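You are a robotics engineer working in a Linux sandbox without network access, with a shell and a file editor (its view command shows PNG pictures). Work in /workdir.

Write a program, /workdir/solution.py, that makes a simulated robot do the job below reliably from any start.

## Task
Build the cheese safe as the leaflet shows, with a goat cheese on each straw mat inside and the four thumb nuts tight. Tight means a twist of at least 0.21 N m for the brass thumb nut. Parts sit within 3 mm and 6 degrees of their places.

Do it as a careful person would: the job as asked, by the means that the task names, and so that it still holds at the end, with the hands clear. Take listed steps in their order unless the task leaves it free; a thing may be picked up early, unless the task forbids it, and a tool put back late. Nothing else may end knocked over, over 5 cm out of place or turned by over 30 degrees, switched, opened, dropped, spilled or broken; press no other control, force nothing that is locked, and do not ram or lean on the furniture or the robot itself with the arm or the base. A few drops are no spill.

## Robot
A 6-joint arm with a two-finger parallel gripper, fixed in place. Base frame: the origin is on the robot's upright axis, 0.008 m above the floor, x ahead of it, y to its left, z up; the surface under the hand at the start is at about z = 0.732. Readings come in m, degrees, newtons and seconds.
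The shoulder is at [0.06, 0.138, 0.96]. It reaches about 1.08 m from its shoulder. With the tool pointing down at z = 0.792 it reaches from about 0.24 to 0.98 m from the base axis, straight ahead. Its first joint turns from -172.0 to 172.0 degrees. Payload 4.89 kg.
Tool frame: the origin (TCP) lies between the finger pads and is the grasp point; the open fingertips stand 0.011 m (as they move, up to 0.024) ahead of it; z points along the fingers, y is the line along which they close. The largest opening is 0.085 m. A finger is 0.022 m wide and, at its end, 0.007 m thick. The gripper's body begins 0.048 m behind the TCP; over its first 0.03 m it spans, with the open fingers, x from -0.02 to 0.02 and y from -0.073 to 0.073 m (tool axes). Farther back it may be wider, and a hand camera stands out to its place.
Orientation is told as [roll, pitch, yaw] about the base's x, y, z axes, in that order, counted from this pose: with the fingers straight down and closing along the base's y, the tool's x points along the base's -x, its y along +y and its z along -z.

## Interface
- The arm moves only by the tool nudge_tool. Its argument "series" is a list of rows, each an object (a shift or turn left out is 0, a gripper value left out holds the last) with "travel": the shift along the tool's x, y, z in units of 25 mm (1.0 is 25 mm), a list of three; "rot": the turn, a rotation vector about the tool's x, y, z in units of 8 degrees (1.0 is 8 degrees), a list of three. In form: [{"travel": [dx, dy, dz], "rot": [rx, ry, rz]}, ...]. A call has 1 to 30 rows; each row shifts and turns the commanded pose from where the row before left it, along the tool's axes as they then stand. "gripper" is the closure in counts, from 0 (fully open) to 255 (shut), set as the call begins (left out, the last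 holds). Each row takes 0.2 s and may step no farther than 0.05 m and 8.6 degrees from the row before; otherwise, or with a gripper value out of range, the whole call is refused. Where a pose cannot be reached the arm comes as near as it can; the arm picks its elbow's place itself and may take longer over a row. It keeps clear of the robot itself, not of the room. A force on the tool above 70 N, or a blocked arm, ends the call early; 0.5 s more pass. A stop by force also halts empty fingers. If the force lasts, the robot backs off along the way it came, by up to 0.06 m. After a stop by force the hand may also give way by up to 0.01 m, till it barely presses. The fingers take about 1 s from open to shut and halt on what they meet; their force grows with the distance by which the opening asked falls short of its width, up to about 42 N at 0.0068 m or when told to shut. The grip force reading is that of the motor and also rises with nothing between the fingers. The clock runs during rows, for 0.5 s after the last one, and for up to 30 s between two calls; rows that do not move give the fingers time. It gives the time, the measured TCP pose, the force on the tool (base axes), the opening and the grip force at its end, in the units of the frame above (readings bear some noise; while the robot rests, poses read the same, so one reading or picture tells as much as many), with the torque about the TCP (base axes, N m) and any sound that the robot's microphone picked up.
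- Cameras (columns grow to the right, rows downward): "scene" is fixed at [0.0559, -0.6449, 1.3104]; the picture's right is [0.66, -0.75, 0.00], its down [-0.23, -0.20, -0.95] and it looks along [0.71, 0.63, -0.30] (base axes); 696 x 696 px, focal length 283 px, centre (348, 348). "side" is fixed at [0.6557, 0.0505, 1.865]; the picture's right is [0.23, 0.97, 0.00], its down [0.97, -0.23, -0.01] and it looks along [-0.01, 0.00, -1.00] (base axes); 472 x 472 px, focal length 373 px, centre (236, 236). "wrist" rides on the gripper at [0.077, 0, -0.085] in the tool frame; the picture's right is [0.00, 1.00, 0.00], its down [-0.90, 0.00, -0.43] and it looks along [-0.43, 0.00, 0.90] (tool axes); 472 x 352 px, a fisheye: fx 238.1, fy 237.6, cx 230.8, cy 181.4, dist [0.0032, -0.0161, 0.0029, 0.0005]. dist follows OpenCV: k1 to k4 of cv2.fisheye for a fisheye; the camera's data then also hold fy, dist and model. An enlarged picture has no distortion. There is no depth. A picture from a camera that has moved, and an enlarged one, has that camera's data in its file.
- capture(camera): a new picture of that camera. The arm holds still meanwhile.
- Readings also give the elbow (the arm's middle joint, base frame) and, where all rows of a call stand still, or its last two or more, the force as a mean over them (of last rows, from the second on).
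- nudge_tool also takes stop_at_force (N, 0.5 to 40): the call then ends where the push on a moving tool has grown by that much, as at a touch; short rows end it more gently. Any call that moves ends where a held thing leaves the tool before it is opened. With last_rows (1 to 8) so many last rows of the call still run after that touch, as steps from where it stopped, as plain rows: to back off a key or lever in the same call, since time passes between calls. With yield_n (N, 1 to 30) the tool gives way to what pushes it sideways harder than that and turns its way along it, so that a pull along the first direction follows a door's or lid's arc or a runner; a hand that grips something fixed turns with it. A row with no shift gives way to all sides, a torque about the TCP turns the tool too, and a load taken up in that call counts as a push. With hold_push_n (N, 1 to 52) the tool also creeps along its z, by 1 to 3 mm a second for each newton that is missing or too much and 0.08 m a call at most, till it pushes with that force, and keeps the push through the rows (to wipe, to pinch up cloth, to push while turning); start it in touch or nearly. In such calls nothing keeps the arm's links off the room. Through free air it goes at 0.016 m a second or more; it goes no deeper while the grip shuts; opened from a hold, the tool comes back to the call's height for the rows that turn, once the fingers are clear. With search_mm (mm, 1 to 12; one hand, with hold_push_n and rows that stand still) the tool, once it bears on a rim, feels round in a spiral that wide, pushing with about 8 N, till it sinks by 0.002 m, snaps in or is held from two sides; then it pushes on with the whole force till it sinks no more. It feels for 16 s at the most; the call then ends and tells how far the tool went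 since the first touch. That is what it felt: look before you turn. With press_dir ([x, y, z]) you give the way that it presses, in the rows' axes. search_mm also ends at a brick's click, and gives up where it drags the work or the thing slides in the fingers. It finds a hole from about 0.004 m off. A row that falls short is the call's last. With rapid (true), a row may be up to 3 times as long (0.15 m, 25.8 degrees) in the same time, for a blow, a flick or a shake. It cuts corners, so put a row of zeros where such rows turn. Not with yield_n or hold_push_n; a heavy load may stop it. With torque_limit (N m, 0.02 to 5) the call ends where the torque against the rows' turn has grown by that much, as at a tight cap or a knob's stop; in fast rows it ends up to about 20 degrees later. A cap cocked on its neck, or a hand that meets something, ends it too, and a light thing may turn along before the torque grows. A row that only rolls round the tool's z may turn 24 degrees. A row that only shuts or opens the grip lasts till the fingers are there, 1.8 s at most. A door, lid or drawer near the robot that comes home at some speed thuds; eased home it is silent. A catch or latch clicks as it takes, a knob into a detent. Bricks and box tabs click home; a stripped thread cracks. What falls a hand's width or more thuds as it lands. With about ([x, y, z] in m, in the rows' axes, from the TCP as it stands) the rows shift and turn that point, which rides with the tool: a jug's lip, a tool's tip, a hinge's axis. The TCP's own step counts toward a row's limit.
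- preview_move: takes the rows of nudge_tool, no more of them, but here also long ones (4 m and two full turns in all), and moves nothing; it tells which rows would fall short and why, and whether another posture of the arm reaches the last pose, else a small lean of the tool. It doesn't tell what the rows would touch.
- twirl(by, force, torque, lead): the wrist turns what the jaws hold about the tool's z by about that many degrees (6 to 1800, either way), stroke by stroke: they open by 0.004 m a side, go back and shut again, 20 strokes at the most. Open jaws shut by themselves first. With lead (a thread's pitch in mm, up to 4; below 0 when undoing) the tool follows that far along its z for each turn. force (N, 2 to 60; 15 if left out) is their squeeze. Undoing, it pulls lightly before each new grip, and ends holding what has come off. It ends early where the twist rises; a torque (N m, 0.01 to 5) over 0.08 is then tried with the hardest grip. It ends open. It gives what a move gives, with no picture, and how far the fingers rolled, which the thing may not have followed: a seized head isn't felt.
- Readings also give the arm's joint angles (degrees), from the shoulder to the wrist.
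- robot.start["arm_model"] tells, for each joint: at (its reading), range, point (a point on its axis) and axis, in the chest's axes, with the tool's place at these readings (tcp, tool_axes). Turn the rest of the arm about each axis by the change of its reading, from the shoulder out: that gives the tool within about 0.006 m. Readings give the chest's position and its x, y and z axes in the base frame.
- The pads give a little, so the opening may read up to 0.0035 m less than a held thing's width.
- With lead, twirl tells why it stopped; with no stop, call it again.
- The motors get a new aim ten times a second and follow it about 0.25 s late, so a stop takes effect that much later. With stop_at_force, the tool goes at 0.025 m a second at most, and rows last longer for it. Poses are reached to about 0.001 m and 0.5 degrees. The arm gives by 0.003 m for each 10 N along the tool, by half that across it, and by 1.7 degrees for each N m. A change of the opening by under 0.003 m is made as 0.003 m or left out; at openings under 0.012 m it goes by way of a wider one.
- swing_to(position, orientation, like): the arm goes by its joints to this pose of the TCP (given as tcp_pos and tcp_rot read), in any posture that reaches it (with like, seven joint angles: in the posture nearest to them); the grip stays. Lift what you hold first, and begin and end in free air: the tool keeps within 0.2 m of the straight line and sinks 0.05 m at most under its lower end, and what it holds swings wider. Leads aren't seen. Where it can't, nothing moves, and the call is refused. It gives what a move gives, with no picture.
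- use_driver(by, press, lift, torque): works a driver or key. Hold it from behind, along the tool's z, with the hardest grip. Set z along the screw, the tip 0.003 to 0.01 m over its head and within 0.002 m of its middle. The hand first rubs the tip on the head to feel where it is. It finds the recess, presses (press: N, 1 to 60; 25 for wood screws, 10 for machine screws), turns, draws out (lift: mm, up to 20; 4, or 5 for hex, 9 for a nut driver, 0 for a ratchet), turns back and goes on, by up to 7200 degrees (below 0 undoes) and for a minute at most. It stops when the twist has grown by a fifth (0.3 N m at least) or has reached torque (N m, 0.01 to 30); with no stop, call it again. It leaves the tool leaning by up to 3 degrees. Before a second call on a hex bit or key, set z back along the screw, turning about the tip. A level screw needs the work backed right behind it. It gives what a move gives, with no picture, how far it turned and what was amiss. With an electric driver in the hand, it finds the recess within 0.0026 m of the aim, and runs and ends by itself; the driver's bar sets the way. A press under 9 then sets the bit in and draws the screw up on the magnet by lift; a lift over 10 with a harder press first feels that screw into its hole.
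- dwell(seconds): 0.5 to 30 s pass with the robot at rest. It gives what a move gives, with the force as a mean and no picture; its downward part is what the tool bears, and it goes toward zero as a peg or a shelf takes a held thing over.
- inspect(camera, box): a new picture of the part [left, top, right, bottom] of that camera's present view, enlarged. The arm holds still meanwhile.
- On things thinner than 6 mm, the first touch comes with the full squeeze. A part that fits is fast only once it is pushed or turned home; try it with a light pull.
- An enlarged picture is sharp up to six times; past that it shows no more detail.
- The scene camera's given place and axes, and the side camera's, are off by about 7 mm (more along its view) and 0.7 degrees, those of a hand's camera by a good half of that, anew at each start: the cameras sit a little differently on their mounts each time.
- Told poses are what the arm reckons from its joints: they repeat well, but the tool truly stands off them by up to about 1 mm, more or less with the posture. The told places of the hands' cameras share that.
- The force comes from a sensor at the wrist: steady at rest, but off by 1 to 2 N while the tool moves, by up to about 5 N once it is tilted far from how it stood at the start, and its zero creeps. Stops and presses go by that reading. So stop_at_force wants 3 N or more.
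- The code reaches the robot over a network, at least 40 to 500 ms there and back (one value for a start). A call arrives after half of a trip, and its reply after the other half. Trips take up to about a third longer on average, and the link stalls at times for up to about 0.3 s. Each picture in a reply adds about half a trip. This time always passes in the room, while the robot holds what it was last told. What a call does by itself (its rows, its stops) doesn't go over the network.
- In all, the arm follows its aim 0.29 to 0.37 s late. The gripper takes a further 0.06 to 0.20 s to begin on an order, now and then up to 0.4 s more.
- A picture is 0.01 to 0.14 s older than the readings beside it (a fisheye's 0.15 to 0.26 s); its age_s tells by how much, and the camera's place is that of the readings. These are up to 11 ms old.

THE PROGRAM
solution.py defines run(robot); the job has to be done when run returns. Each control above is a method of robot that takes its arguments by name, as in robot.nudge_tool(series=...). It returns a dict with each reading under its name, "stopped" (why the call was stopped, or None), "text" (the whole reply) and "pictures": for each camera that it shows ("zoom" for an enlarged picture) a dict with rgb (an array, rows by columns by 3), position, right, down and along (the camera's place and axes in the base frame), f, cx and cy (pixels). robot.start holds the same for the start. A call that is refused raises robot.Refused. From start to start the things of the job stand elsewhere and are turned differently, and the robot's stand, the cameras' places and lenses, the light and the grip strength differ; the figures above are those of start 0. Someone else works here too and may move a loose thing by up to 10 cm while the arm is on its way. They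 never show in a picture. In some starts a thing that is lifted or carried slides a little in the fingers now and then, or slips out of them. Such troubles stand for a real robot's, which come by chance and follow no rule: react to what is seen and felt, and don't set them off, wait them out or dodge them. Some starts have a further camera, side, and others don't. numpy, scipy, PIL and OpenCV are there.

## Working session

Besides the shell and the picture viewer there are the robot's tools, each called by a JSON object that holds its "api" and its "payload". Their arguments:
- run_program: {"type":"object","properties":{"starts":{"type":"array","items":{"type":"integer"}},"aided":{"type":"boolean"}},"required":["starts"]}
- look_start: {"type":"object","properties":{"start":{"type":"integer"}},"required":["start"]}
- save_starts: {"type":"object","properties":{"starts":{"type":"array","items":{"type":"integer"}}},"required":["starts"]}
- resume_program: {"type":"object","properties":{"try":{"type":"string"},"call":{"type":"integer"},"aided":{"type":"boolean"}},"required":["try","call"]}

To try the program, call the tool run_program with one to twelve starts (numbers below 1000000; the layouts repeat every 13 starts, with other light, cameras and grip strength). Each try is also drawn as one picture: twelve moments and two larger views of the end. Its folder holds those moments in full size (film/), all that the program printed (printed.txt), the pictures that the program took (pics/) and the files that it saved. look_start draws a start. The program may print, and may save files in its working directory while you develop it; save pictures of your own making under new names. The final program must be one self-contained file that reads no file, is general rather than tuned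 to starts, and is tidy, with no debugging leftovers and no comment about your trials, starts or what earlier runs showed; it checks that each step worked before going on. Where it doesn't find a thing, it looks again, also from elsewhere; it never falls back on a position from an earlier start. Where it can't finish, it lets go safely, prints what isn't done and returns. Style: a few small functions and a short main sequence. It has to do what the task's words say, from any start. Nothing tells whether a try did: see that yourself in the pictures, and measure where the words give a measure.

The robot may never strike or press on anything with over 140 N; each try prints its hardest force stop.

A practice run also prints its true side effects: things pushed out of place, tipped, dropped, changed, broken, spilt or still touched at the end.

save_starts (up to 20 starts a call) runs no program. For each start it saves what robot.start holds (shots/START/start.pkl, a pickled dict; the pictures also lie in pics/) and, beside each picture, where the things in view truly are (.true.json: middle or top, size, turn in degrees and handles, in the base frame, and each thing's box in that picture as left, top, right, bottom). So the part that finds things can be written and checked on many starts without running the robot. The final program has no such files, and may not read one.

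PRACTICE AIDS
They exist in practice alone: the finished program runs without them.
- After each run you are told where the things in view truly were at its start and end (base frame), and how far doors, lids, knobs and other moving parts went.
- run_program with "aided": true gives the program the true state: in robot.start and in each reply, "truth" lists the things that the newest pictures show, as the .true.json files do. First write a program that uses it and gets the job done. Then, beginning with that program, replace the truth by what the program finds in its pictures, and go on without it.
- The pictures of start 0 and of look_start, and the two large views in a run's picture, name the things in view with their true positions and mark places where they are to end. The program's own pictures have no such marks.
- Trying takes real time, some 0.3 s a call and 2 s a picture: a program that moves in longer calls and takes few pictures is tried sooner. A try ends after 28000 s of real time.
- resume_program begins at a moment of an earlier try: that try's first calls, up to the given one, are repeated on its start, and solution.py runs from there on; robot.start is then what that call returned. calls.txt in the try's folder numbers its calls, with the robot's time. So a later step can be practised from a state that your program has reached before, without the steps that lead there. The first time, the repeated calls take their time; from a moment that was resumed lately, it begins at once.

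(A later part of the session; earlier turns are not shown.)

```bash
cd /workdir && ls && cat build.sh show.sh && cat src/a_arm.py src/b_shapes.py
```

```text
__pycache__
ba0.py
build.sh
lib0.py
meas.py
meas2.py
meas3.py
mont.py
off.py
ov.py
pics
runs
shots
show.sh
solution.py
src
start0
t_base.py
t_plan.py
t_plan2.py
t_q.py
t_q2.py
t_spot.py
vis0.py
x9.pkl
#!/bin/bash
cd /workdir
if [ "$1" = final ]; then cat src/[a-g]_*.py | grep -v '^ *LOG(' > solution.py; else cat src/[a-g]_*.py $1 src/z_dev.py > solution.py; fi
python3 -m py_compile solution.py && wc -l solution.py
#!/bin/bash
grep -v -e ' spot ' -e ' grip ' -e 'line [64]' -e ' down ' -e "row [0-9]*: force" runs/$1/dev.txt | sed 's/; the commanded pose is now the measured one//; s/ TRUE.*//' | cut -c1-${2:-220}
"""Builds the cheese safe: cheeses, posts, short panels, long panels, roof, thumb nuts.

Everything is measured in enlarged pictures of the wrist camera, by fitting the parts' outlines
to their edges. Poses are 4 x 4 frames in metres. A part's frame lies in the middle of its top
face. Shapes are given in kit millimetres, whose true length is measured on the base.
"""
from dataclasses import dataclass
from functools import partial
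from itertools import product
from typing import Callable

import cv2
import numpy as np
from scipy import ndimage
from scipy.spatial import ConvexHull
from scipy.spatial.transform import Rotation


class Trouble(Exception):
    """A step did not work."""


class Dropped(Trouble):
    """What the hand held has left it."""


# ---------------------------------------------------------------- frames

UP = np.array([0.0, 0.0, 1.0])
FINGERS_DOWN = np.diag([-1.0, 1.0, -1.0, 1.0])
norm, inv = np.linalg.norm, np.linalg.inv


def frame(x=0.0, y=0.0, z=0.0, roll=0.0, pitch=0.0, yaw=0.0):
    pose = np.eye(4)
    pose[:3, :3] = Rotation.from_euler("xyz", [roll, pitch, yaw], degrees=True).as_matrix()
    pose[:3, 3] = x, y, z
    return pose


def twist(shift, rotvec):
    pose = np.eye(4)
    pose[:3, :3] = cv2.Rodrigues(np.array(rotvec, float))[0]
    pose[:3, 3] = shift
    return pose


def apply(pose, points):
    return np.asarray(points) @ pose[:3, :3].T + pose[:3, 3]


def unit(v):
    return v / (norm(v, axis=-1, keepdims=True) + 1e-12)


def raised(pose, height):
    return frame(z=height) @ pose


def yaw_of(pose):
    return np.degrees(np.arctan2(pose[1, 0], pose[0, 0]))


def turn_between(a, b):
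    """The rotation vector from pose a to pose b, in a's axes and in degrees."""
    return Rotation.from_matrix(a[:3, :3].T @ b[:3, :3]).as_rotvec(degrees=True)


def gap(a, b):
    return norm(a[:3, 3] - b[:3, 3])


# ---------------------------------------------------------------- the arm

SHOULDER = np.array([0.06, 0.0, 0.96])
HAND_LENGTH, WRIST_LINK, WRIST_SIDE = 0.2423, 0.1, 0.1327
MAX_STRETCH, MAX_ROLL = 0.808, 165.0
MAX_OPENING = 0.085


def wrist_axes(position, axis):
    """The tool's axes with the last joint at zero, and how far the elbow has to stretch."""
    wrist = position - HAND_LENGTH * axis - SHOULDER
    pan = np.arctan2(wrist[1], wrist[0]) - np.arcsin(min(1.0, WRIST_SIDE / norm(wrist[:2])))
    side = np.array([-np.sin(pan), np.cos(pan), 0.0])
    link = unit(np.cross(axis, side))
    stretch = norm(wrist - WRIST_SIDE * side - WRIST_LINK * link)
    return np.c_[-link, np.cross(link, axis), axis], stretch


def posture(pose):
    """The arm's stretch (m) and the angle of its last joint (degrees) at a tool pose."""
    axes, stretch = wrist_axes(pose[:3, 3], pose[:3, 2])
    x, y, _ = pose[:3, 0] @ axes
    return stretch, np.degrees(np.arctan2(y, x))


def tool_pose(position, axis=-UP, roll=0.0):
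    pose = frame(*position)
    pose[:3, :3] = wrist_axes(pose[:3, 3], axis)[0]
    return pose @ frame(yaw=roll)


def reachable(pose):
    stretch, roll = posture(pose)
    return 0.16 < stretch <= MAX_STRETCH and abs(roll) <= MAX_ROLL


def within_reach(pose, pivot=None):
    """The pose, leant about a pivot as far as the arm needs in order to reach it."""
    pivot = pose[:3, 3] if pivot is None else pivot
    lean = twist(pivot, 0.01 * unit(np.cross(pivot - SHOULDER, UP))) @ frame(*-pivot)
    for _ in range(90):
        if posture(pose)[0] <= MAX_STRETCH + 0.003:
            break
        pose = lean @ pose
    return pose


def rows_between(a, b, step):
    """Rows for a straight move in which the last joint turns evenly, clear of its ends."""
    roll_a, roll_b = posture(a)[1], posture(b)[1]
    count = int(max(gap(a, b) / step, abs(roll_b - roll_a) / 12)) + 1
    while True:
        way = [within_reach(tool_pose(mix[:3, 3], unit(mix[:3, 2]), roll)) for mix, roll in
               zip(np.linspace(a, b, count + 1), np.linspace(roll_a, roll_b, count + 1))]
        way = [a] + way[1:-1] + [b]
        rows = [{"travel": ((inv(p) @ q)[:3, 3] / 0.025).tolist(),
                 "rot": (turn_between(p, q) / 8).tolist()} for p, q in zip(way, way[1:])]
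        if max(norm(row["rot"]) for row in rows) <= 1.05 or count > 200:
            return rows
        count += 1 + count // 8


class Arm:
    """Moves the tool and keeps the newest readings."""

    def __init__(self, robot):
        self.robot = robot
        self.note(robot.start)

    def note(self, reply):
        self.pose = frame(*reply["tcp_pos"], *reply["tcp_rot"]) @ FINGERS_DOWN
        self.force, self.moment = np.array(reply["force"]), np.array(reply["moment"])
        self.opening, self.squeeze = reply["grip_width"], reply["gripper_force"]
        if "left the tool" in (reply.get("stopped") or ""):
            raise Dropped("a part slipped out of the fingers")
        return reply

    def move(self, *poses, step=0.04, **options):
        """Goes through the poses and comes to rest. Tells whether nothing stopped it."""
        way = (self.pose,) + poses
        rows = [row for a, b in zip(way, way[1:]) for row in rows_between(a, b, step) + [{}]]
        rows.append({})
        for first in range(0, len(rows), 30):
            reply = self.note(self.robot.nudge_tool(series=rows[first:first + 30], **options))
            if reply["stopped"]:
                return False
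        return True

    def travel(self, goal, height):
        """Goes to a pose by way of the free air above a height."""
        ends = [within_reach(raised(p, max(0.0, height - p[2, 3]))) for p in (self.pose, goal)]
        if not self.move(*ends, goal):
            raise Trouble("the arm was stopped on its way")

    def edge_toward(self, goal, tip):
        """A damped step that brings a point of the tool's frame toward its place at the goal.

        The joints stick and slip, so the tool's lean is left as it is."""
        here, there = apply(self.pose, tip), apply(goal, tip)
        yaw = self.pose[2, :3] @ turn_between(self.pose, goal)
        aim = here + (there - here) * [0.7, 0.7, 1.0]
        self.move(frame(*aim, yaw=0.7 * yaw) @ frame(*-here) @ self.pose, step=0.003)

    def lower(self, depth, step, force):
        """Feels its way straight down. Tells whether it got there without a touch."""
        before = self.force[2]
        free = self.move(raised(self.pose, -depth), step=step, stop_at_force=force)
        return free and self.force[2] - before < force

    def jaws(self, opening):
        counts = int(np.clip(round(255 * (1 - opening / MAX_OPENING)), 0, 255))
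        self.note(self.robot.nudge_tool(series=[{}], gripper=counts))


# ---------------------------------------------------------------- the parts' shapes
# An outline is an array of edge points with their tangents, as seen from a point `eye`.
# The tangents keep the part on their left.

CORNERS = np.array([[1, 1], [-1, 1], [-1, -1], [1, -1]])
RODS = CORNERS * [85.0, 65.0]
SLAB, ROD_TOP, MAT_X, MAT_RADIUS = 18.0, 129.5, 38.0, 30.9
POST_HEIGHT, PANEL_HEIGHT, RACK_FLOOR, ROOF_THICKNESS = 110.0, 109.0, 8.0, 10.0
POST_SECTION = np.array([[-13, -13], [13, -13], [13, -3.65], [7, -3.65], [7, 3.65], [13, 3.65],
                         [13, 13], [3.65, 13], [3.65, 7], [-3.65, 7], [-3.65, 13], [-13, 13]])
CHEESE_RINGS = (0, 21.0), (-2.5, 23.4), (-16, 25.15), (-29.5, 23.4), (-32, 21.0)


def circle(centre, radius, count=32):
    """A disc's edge or, with a radius below zero, a hole's."""
    angle = np.linspace(0, 2 * np.pi, count, endpoint=False)
    out = np.c_[np.cos(angle), np.sin(angle), np.zeros(count)]
    return np.c_[centre + radius * out, np.cross(UP, out)]


def line(a, b, count=8):
    a, b = np.array(a, float), np.array(b, float)
    return np.c_[np.linspace(a, b, count + 2)[1:-1], np.tile(unit(b - a), (count, 1))]


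def sides(corners):
    return zip(corners, np.roll(corners, -1, axis=0))


def rounded(edges, radius, eye):
    """The silhouette of round bars that run along the edges."""
    out = unit(np.cross(edges[:, 3:], eye - edges[:, :3]))
    return np.c_[edges[:, :3] + radius * out, edges[:, 3:]]


def facing(edges, eye):
    """How squarely the wall under each level edge faces the eye, from -1 to 1."""
    return (unit(eye - edges[:, :3]) * np.cross(edges[:, 3:], UP)).sum(1)


def prism(corners, top, foot, eye):
    """The rim of an upright prism's top, and the edges of the outer walls that face the eye."""
    edges = []
    for a, b in sides(corners):
        count = int(1.7 * np.sqrt(norm(b - a)))
        sill = line([*a, foot], [*b, foot], count)
        outer = ((corners - a) @ np.cross(sill[0, 3:], UP)[:2] < 0.01).all()
        shown = outer and facing(sill, eye).min() > 0.08
        if shown or eye[2] > top:
            edges.append(line([*a, top], [*b, top], count))
        if shown:
            edges += [sill] + [line([*c, top], [*c, foot], int(top - foot) // 12) for c in (a, b)]
    return np.vstack(edges)


def slab_outline(eye):
    rim = np.vstack([line([*a, -2], [*b, -2], 40) for a, b in sides(CORNERS * [106, 86])])
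    return rounded(rim[facing(rim, eye) < -0.01], 2.0, eye)


def slab_and_mats(eye):
    mats = [circle([x, 0, 0], -MAT_RADIUS, 48) for x in (-MAT_X, MAT_X)]
    return np.vstack([slab_outline(eye)] + mats)


def base_outline(eye):
    rods = [rounded(line([*rod, a], [*rod, b]), 2.85, eye)
            for rod in RODS for a, b in ((20, 120), (120, 20))]
    return np.vstack([slab_and_mats(eye)] + rods)


def rod_outline(eye):
    """The free end of a rod, from above."""
    rim = circle([0, 0, -1.0], 2.9, 48)
    return rim[facing(rim, eye) < 0.03]


def cheese_outline(eye):
    rings = np.vstack([circle([0, 0, z], radius, 64) for z, radius in CHEESE_RINGS])
    rays = rings[:, :3] - eye
    return rings[ConvexHull(rays[:, :2] / rays[:, 2:]).vertices]


def post_outline(eye):
    return np.vstack([prism(POST_SECTION, 0, -POST_HEIGHT, eye), circle([0, 0, 0], -3.62, 20)])


def panel_outline(length, eye):
    return prism(CORNERS * [length / 2, 2.9], 0, -PANEL_HEIGHT, eye)


def roof_outline(eye):
    return np.vstack([prism(CORNERS * [104, 84], 0, -ROOF_THICKNESS, eye)]
                     + [circle([*rod, 0], -3.9, 12) for rod in RODS])


def nut_outline(eye):
    return np.vstack([circle([0, 0, 0], 12.85, 42), circle([0, 0, 0], -3.3, 20)])


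@dataclass(frozen=True)
class Kind:
    name: str
    outline: Callable
    size: tuple
    symmetry: int           # it looks the same after so many degrees about its z
    pinch: tuple = ()       # where to grip it: how far toward the camera, and its z
    width: float = 0.0      # between the pads
    entry: float = 0.0      # how high above its place it meets its rod or grooves
    floor: float = 0.0      # how high above the table it is laid out
    tint: tuple = (-1, 3, -1)   # a mix of red, green and blue in which it outshines the table


ROUND = 30
BASE = Kind("base", slab_and_mats, (216, 176, SLAB), 180, tint=(0, 0, 1))
ROD = Kind("rod", rod_outline, (6, 6, ROD_TOP), ROUND)
CHEESE = Kind("cheese", cheese_outline, (50.3, 50.3, 32), ROUND, (0, -12), 50.3)
POST = Kind("post", post_outline, (26, 26, POST_HEIGHT), 360, (0, -20), 26, ROD_TOP)
SHORT_PANEL = Kind("short panel", partial(panel_outline, 114.5), (114.5, 6, PANEL_HEIGHT), 180,
                   (5, -14), 6, POST_HEIGHT, RACK_FLOOR)
LONG_PANEL = Kind("long panel", partial(panel_outline, 154.5), (154.5, 6, PANEL_HEIGHT), 180,
                  (25, -14), 6, POST_HEIGHT, RACK_FLOOR)
ROOF = Kind("roof", roof_outline, (208, 168, ROOF_THICKNESS), 180, (0, 18), 13.5,
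            ROD_TOP - POST_HEIGHT)
NUT = Kind("thumb nut", nut_outline, (25.7, 25.7, 17), ROUND, (0, 0), 25.4)


@dataclass(eq=False)
class Part:
    kind: Kind
    pose: np.ndarray

    def corners(self, mm):
        box = np.array(list(product((-0.5, 0.5), (-0.5, 0.5), (0, -1))))
        return apply(self.pose, box * self.kind.size * mm)

    def distance(self, points, mm):
        """How far points lie outside of the part's box or drum."""
        half = np.array(self.kind.size) * mm / 2
        local = abs(apply(inv(self.pose), points) + half * UP)
        if self.kind.symmetry == ROUND:
            local = np.c_[norm(local[:, :2], axis=1), 0 * local[:, 1], local[:, 2]]
        return norm(np.maximum(local - half, 0), axis=1)
```

```bash
cd /workdir && cat src/c_camera.py src/d_spot.py src/e_bench.py
```

```text
# ---------------------------------------------------------------- the camera

class View:
    """One enlarged picture, with the hand as it stood."""

    def __init__(self, picture, mount, tool, opening):
        self.rgb = picture["rgb"].astype(np.float32)
        self.focal = picture["f"]
        self.centre = np.array([picture["cx"], picture["cy"]]) - 0.5
        self.told = camera_frame(picture)
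        self.pose = self.told @ mount
        self.tool, self.opening = tool, opening
        self.clear = np.pad(np.ones(np.array(self.rgb.shape[:2]) - 8, np.uint8), 4)

    def project(self, points):
        local = (points - self.pose[:3, 3]) @ self.pose[:3, :3]
        return self.focal * local[..., :2] / np.maximum(local[..., 2:], 1e-3) + self.centre

    def cover(self, corners):
        """Leaves out what a box hides."""
        hull = cv2.convexHull(self.project(corners).clip(-2e4, 2e4).astype(np.int32))
        cv2.polylines(cv2.fillConvexPoly(self.clear, hull, 0), [hull], True, 0, 16)

    def shows(self, points):
        """Which points lie in the picture and not behind the hand."""
        pixels = self.project(points).clip(0, np.array(self.clear.shape[::-1]) - 1).astype(int)
        seen = self.clear[pixels[..., 1], pixels[..., 0]] > 0
        eye, local = apply(inv(self.tool), self.pose[:3, 3]), apply(inv(self.tool), points)
        tip, pad = fingertip(self.opening) + 0.001, self.opening / 2 + 0.001
        for x, inner, outer, end in ((0.011, pad, pad + 0.012, tip), (0.0, pad, pad + 0.012, tip),
                                     (-0.011, pad - 0.002, pad + 0.012, tip),
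                                     (0.018, pad, 0.075, tip - 0.036), (0.03, 0.0, 0.075, -0.046)):
            share = (eye[0] - x) / np.maximum(eye[0] - local[..., 0], 1e-6)
            _, y, z = np.moveaxis(eye + share[..., None] * (local - eye), -1, 0)
            seen &= ~((share < 1) & (abs(y) >= inner) & (abs(y) < outer) & (z < end))
        return seen

    def sample(self, pixels):
        return cv2.remap(self.rgb, pixels.astype(np.float32), None, cv2.INTER_LINEAR,
                         borderMode=cv2.BORDER_REPLICATE)

    def edges_near(self, points, tangents, reach):
        """Seeks an edge across each tangent: gives its pixel, its normal and its strength."""
        pixels = self.project(points)
        along = unit(self.project(points + 1e-4 * tangents) - pixels)
        normal = np.c_[-along[:, 1], along[:, 0]]
        steps = np.arange(-reach - 1, reach + 1.01, 0.5)
        lanes = pixels[:, None] + steps[:, None] * normal[:, None]
        profile = np.mean([self.sample(lanes + k * along[:, None]) for k in (-1.5, 0, 1.5)], 0)
        slope = 2 * norm(ndimage.gaussian_filter1d(profile, 1.6, 1, 1, mode="nearest"), axis=2)
        before, at, after = slope[:, :-2], slope[:, 1:-1], slope[:, 2:]
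        peaks = at * ((at >= before) & (at > after))
        best = np.argmax(np.sqrt(peaks) * np.exp(-0.5 * (steps[1:-1] / reach) ** 2), axis=1)
        pick = np.arange(len(best)), best
        fine = 0.25 * (before - after)[pick] / np.minimum((before - 2 * at + after)[pick], -1e-6)
        offset = steps[best + 1] + np.clip(fine, -0.25, 0.25)
        return pixels + offset[:, None] * normal, normal, peaks[pick]


def fingertip(opening):
    """How far the fingertips stand ahead of the TCP."""
    return np.sqrt(0.0572 ** 2 - (opening / 2 - 0.006) ** 2) - 0.033


def camera_frame(picture):
    pose = frame(*picture["position"])
    axes = np.c_[picture["right"], picture["down"], picture["along"]]
    pose[:3, :3] = Rotation.from_matrix(axes).as_matrix()
    return pose


class Camera:
    """The wrist camera, with the error of its mount and the length of a kit millimetre."""

    def __init__(self, arm):
        self.arm = arm
        self.lens = arm.robot.start["pictures"]["wrist"]
        self.on_tool = inv(arm.pose) @ camera_frame(self.lens)
        self.mount = np.eye(4)
        self.mm = 0.001

    def snap(self, point, radius):
        """An enlarged picture of a ball of space."""
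        x, y, z = apply(inv(self.arm.pose @ self.on_tool @ self.mount), point)
        lens = self.lens
        middle = lens["f"] * np.arctan2(np.hypot(x, y), z) * unit(np.array([x, y]))
        size = np.array(lens["rgb"].shape[1::-1])
        middle = np.clip(middle + [lens["cx"], lens["cy"]], 0, size)
        half = max(35.0, lens["f"] * np.arctan(radius / norm([x, y, z])))
        box = np.clip([middle - half, middle + half], 0, size).astype(int).ravel().tolist()
        picture = self.arm.robot.inspect(camera="wrist", box=box)["pictures"]["zoom"]
        return View(picture, self.mount, self.arm.pose, self.arm.opening)

    def stance(self, point, distance, roll=0.0, ahead=5.0, aside=0.0, axis=-UP):
        """A tool pose that shows a point so many degrees ahead of and beside the tool's axis."""
        ray = unit(np.array([-np.tan(np.radians(ahead)), np.tan(np.radians(aside)), 1.0]))
        back = self.on_tool[:3, 3] + distance * ray
        return within_reach(tool_pose(point, axis, roll) @ frame(*-back), np.asarray(point))

    def fit(self, views, outline, pose, spread, reach=4.0, axes=None):
        """Fits an outline to the views. Gives its pose and the share of it that lies on edges.

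        spread tells how far off the pose may be along (mm) and about (degrees) the given
        axes, or its own.
        Seven more values free the kit's size (percent) and the camera's mount, which are kept.
        reach (mm) is how far from the outline edges are sought at first.
        """
        units = np.r_[[1e-3] * 3, [np.pi / 180] * 3, 0.01, [1e-3] * 3, [np.pi / 180] * 3]
        scale = np.diag(units)[:, :len(spread)] * spread
        values = np.zeros(len(spread))
        axes = pose if axes is None else axes
        local = inv(axes) @ pose

        def state(v):
            x = scale @ v
            return (axes @ twist(x[:3], x[3:6]) @ local, self.mm * (1 + x[6]),
                    self.mount @ twist(x[7:10], x[10:]))

        for share in (1.0, 0.7, 0.5, 0.3, 0.15, 0.0, 0.0):
            states = [state(values + d) for d in np.r_[1e-3 * np.eye(len(values)), [0 * values]]]
            found = [edge_errors(view, outline, states, share * reach / 1000) for view in views]
            errors, slopes, strength, widths = (np.concatenate(part) for part in zip(*found))
            change = np.zeros(len(values))
            for _ in range(6):
                left = errors + slopes @ change
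                weight = np.clip(strength / 12 - 0.2, 0, 1) / (widths ** 2 / 9 + left ** 2)
                weighted = slopes.T * weight
                change = -np.linalg.solve(weighted @ slopes + np.eye(len(values)),
                                          weighted @ errors + values)
            values += change
        pose, self.mm, self.mount = state(values)
        on_edge = (abs(left) < 0.6 * widths) & (strength > 3.5)
        return pose, on_edge.sum() / max(len(on_edge), 20)


def edge_errors(view, outline, states, reach):
    """How many pixels the outline is off the edges in the last state, and how that changes
    toward each other state; also the edges' strengths and the width that was searched."""
    pose, mm, mount = states[-1]
    view.pose = view.told @ mount
    edges = outline(apply(inv(pose), view.pose[:3, 3]) / mm)
    points = apply(pose, edges[:, :3] * mm)
    width = max(2.0, max(reach, 0.0005) * view.focal / gap(view.pose, pose))
    found, normal, strength = view.edges_near(points, edges[:, 3:] @ pose[:3, :3].T, width)
    errors = []
    for pose, mm, mount in states:
        view.pose = view.told @ mount
        errors.append(((view.project(apply(pose, edges[:, :3] * mm)) - found) * normal).sum(1))
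    seen = view.shows(points)
    errors = np.array(errors)[:, seen]
    return errors[-1], (errors[:-1] - errors[-1]).T * 1e3, strength[seen], np.full(seen.sum(), width)


# ---------------------------------------------------------------- finding things in a picture

def slopes_from_above(view, points, tint):
    """Which way a view grows lighter in a tint, at each point of a level grid."""
    shade = view.sample(view.project(points)) @ np.float32(tint)
    slope = np.dstack([ndimage.gaussian_filter(shade, 1.0, order) for order in ((0, 1), (1, 0))])
    return slope / (norm(slope, axis=2, keepdims=True) + 4) * view.shows(points)[..., None]


def stamp(edges, yaw):
    """The slopes that an outline (in pixels) makes when it is turned by so many degrees."""
    turn = frame(yaw=yaw)
    half = int(norm(edges[:, :2], axis=1).max()) + 2
    columns, rows, _ = np.rint(apply(turn, edges[:, :3]) + half).astype(int).T
    image = np.zeros((2 * half + 1, 2 * half + 1, 2), np.float32)
    np.add.at(image, (rows, columns), apply(turn, np.cross(UP, edges[:, 3:]))[:, :2] / len(edges))
    return image


def weakest_side(slopes, edges, pose):
    """How well the slopes agree with the worst of the four sides of an outline, up to 1."""
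    columns, rows, _ = apply(pose, edges[:, :3]).T
    found = [ndimage.map_coordinates(slopes[..., k], [rows, columns], order=1) for k in (0, 1)]
    agreement = (pose[:2, :3] @ np.cross(UP, edges[:, 3:]).T * found).sum(0)
    weights = np.maximum(0, np.c_[edges[:, 3:5], -edges[:, 3:5]])
    return (agreement @ weights / weights.sum(0)).min()


def likenesses(view, kind, centre, radius, mm):
    """Level poses round a centre at which a view looks like the top of a kind of part."""
    pixel = 1.0 + kind.size[1] // 50
    edges = kind.outline(1e3 * UP) / ([pixel] * 3 + [1] * 3)
    steps = np.arange(-radius, radius, pixel * mm)
    points = centre + np.dstack(np.meshgrid(steps, steps, [0.0]))
    slopes = slopes_from_above(view, points + np.median(edges[:, 2]) * pixel * mm * UP, kind.tint)
    yaws = np.arange(0, kind.symmetry, 260 * pixel / kind.size[0]) if kind.symmetry > 30 else [0]
    score, best = np.zeros((2, len(steps), len(steps)), np.float32)
    for yaw in yaws:
        fits = sum(cv2.filter2D(slopes[..., k], -1, stamp(edges, yaw)[..., k],
                                borderType=cv2.BORDER_CONSTANT) for k in (0, 1))
        best[fits > score] = yaw
        score = np.maximum(score, fits)
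    for row, column in np.argwhere((score == ndimage.maximum_filter(score, 21)) & (score > 0.45)):
        yaw = best[row, column]
        likeness = weakest_side(slopes, edges, frame(column, row, yaw=yaw))
        if likeness > 0.45:
            yield frame(*points[row, column], yaw=yaw), likeness


# ---------------------------------------------------------------- what stands where

WORK_AREA = np.array([0.65, 0.15, 0.755])
SURVEY = (0.1, -0.3), (-0.15, -0.3), (-0.15, 0.0), (0.1, 0.0), (0.1, 0.3), (-0.15, 0.3)
ALL_ROUND = ((0, 0, 0, 0), (90, 18, 0, 0), (90, -18, 0, 0), (0, 0, 0.2, 0.5), (0, 0, 0.65, 0),
             (0, 0, 0.2, -0.5), (-90, -18, 0, 0), (-90, 18, 0, 0))

# How far off a pose may be before a fit, as Camera.fit takes it.
UNCALIBRATED = 8, 8, 15, 0.1, 0.1, 3, 5, 4, 4, 4, 0.5, 0.5, 0.5
SHIFTED = 4, 4, 0.01, 0.001, 0.001, 0.3
LEVEL = 4, 4, 1, 0.1, 0.1, 4
ANYHOW = 4, 4, 4, 4, 4, 4
IN_HAND = 3, 0.7, 3, 0.7, 4, 1


def same_spot(a, b):
    return a.kind is b.kind and norm(a.pose[:2, 3] - b.pose[:2, 3]) < 0.02


def lean_of(pose):
    return np.degrees(np.arccos(min(1.0, abs(pose[2, 2]))))


class Bench:
    """Looks at the table and keeps track of the base and of the loose and the fitted parts."""

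    def __init__(self, arm):
        self.arm, self.camera = arm, Camera(arm)
        self.base = frame(*WORK_AREA)
        self.loose, self.fitted = [], []
        self.held = None    # a Part, with its pose in the tool's frame

    def on_base(self, x, y, z, yaw=0.0):
        return self.base @ frame(*np.array([x, y, z]) * self.camera.mm, yaw=yaw)

    def table(self):
        return self.on_base(0, 0, -SLAB)[2, 3]

    def obstacles(self):
        rods = [Part(ROD, self.on_base(*rod, ROD_TOP)) for rod in RODS]
        return self.loose + self.fitted + rods + [Part(BASE, self.base)]

    def free_height(self):
        """The height from which the hand and its load pass over everything, even leaning."""
        load = self.held.corners(self.camera.mm) if self.held else np.array([[0, 0, 0.03]])
        hang = (load[:, 2] + 0.15 * norm(load[:, :2], axis=1)).max()
        return self.on_base(0, 0, ROD_TOP)[2, 3] + 0.02 + hang

    def travel(self, goal):
        self.arm.travel(goal, self.free_height())

    def hover(self, point, distance):
        """Brings the camera as nearly above a point as the arm allows."""
        distance = max(distance, self.free_height() - self.camera.on_tool[2, 3] - point[2])
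        now = np.clip(posture(self.arm.pose)[1], -150, 150)
        stances = {roll: self.camera.stance(point, distance, roll, ahead=0)
                   for roll in (now, 0, -90, 90, -150, 150)}
        self.travel(stances[min(stances, key=lambda r: lean_of(stances[r]) + abs(r - now) / 100)])

    def snap(self, point, radius):
        """A picture past what the hand holds."""
        view = self.camera.snap(point, radius)
        if self.held:
            view.cover(apply(self.arm.pose, self.held.corners(self.camera.mm)))
        return view

    def spot(self, view, kind, centre, radius):
        """The parts of a kind that a view shows with their tops at about the centre's height."""
        for guess, likeness in likenesses(view, kind, centre, radius, self.camera.mm):
            pose, quality = self.camera.fit([view], kind.outline, guess, LEVEL)
            LOG('   spot', kind.name, _f(pose), '%.2f %.2f' % (likeness, quality))
            if quality > 0.66 and likeness * quality > 0.48:
                yield Part(kind, pose)

    def scan(self, point, radius, kinds):
        """Takes a picture and brings the list of the loose parts round a point up to date."""
        view = self.snap(point, radius)
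        for kind in kinds:
            top = self.table() + (kind.floor + kind.size[2]) * self.camera.mm
            found = [part for part in self.spot(view, kind, np.r_[point[:2], top], 1.2 * radius)
                     if not any(same_spot(part, other) for other in self.fitted)]
            self.loose = found + [
                part for part in self.loose if part.kind is not kind or
                (norm(part.pose[:2, 3] - point[:2]) > 0.2 * radius
                 and not any(same_spot(part, other) for other in found))]

    def survey(self, kinds, spread=1.0, roll=0.0):
        for ahead, left in SURVEY:
            point = self.base[:3, 3] + [spread * ahead, spread * left, 0.0]
            self.travel(self.camera.stance(point, 0.42, roll, ahead=10))
            self.scan(point, 0.22, kinds)

    def find(self, kind):
        """A loose part of a kind, with a close view of it from above."""
        surveys = [(1.0, 0.0)]
        radius = 0.6 * kind.size[0] * self.camera.mm + 0.015
        for _ in range(12):
            known = [part.pose[:3, 3] for part in self.loose if part.kind is kind]
            if known:
                point = min(known, key=norm)
                self.hover(point, 0.2 + radius)
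                self.scan(point, 0.11 + radius / 2, {kind, POST})
                for part in self.loose:
                    if part.kind is kind and norm(part.pose[:3, 3] - point) < 0.015:
                        return part, self.snap(part.pose[:3, 3], radius)
            elif surveys:
                self.survey([kind], *surveys.pop(0))
        raise Trouble(f"no loose {kind.name} is to be seen")

    def find_base(self):
        """Finds roughly where the base is."""
        for ahead, left in ((0.0, 0.0),) + SURVEY:
            point = self.base[:3, 3] + [ahead, left, 0.0]
            self.travel(self.camera.stance(point, 0.5, ahead=0 if self.held else 12))
            view = self.snap(point, 0.4)
            guesses = [guess for size in (0.9, 0.95, 1.0, 1.05, 1.1)
                       for guess in likenesses(view, BASE, point, 0.45, size * self.camera.mm)]
            pose, likeness = max(guesses, key=lambda guess: guess[1], default=(None, 0.0))
            if likeness > 0.6:
                self.base = pose
                return view
        raise Trouble("the base is not to be seen")

    def measure_base(self):
        """Views the base from all round, for its pose, the kit's size and the camera's mount."""
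        for _ in range(3):
            self.find_base()
            middle, views = self.base[:3, 3], []
            out = unit((middle - SHOULDER) * [1, 1, 0])
            for roll, aside, lean_out, lean_left in ALL_ROUND:
                axis = unit(lean_out * out + lean_left * np.cross(UP, out) - UP)
                self.travel(self.camera.stance(middle, 0.29 / -axis[2], roll, 8, aside, axis))
                views.append(self.snap(middle + 0.03 * UP, 0.14))
            base = self.base
            for reach in (16, 4):
                base, quality = self.camera.fit(views, base_outline, base, UNCALIBRATED, reach)
            LOG('base', _f(base), quality, self.camera.mm, _f(self.camera.mount))
            if quality > 0.84:
                self.base = base
                return
            self.camera.mount, self.camera.mm = np.eye(4), 0.001
        raise Trouble("the base could not be measured")

    def sight(self, kind, guess):
        """Measures a part that should be at a pose, from straight above."""
        radius = 0.6 * kind.size[0] * self.camera.mm + 0.015
        self.hover(guess[:3, 3], 0.1 + 1.5 * radius)
        pose, quality = self.camera.fit([self.snap(guess[:3, 3], radius)], kind.outline, guess, LEVEL, 2)
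        LOG(' sight', kind.name, _f(inv(guess) @ pose), '%.2f' % quality, TRUE(kind, pose))
        return pose, quality

    def measure_held(self):
        """Measures how the held part sits in the fingers."""
        kind, tool, corners = self.held.kind, self.arm.pose, self.held.corners(self.camera.mm)
        ends = corners[[np.argmax(corners @ [1, side, side]) for side in (1, -1)]]
        views = [self.camera.snap(point, 0.045)
                 for point in apply(tool, 0.7 * ends + 0.3 * corners.mean(0))]
        pose, quality = self.camera.fit(views, kind.outline, tool @ self.held.pose, IN_HAND, 3, tool)
        LOG(' in hand', _f(inv(tool) @ pose @ inv(self.held.pose)), '%.2f' % quality)
        if quality < 0.5:
            raise Trouble(f"the {kind.name} is not seen in the hand")
        self.held.pose = inv(tool) @ pose
```

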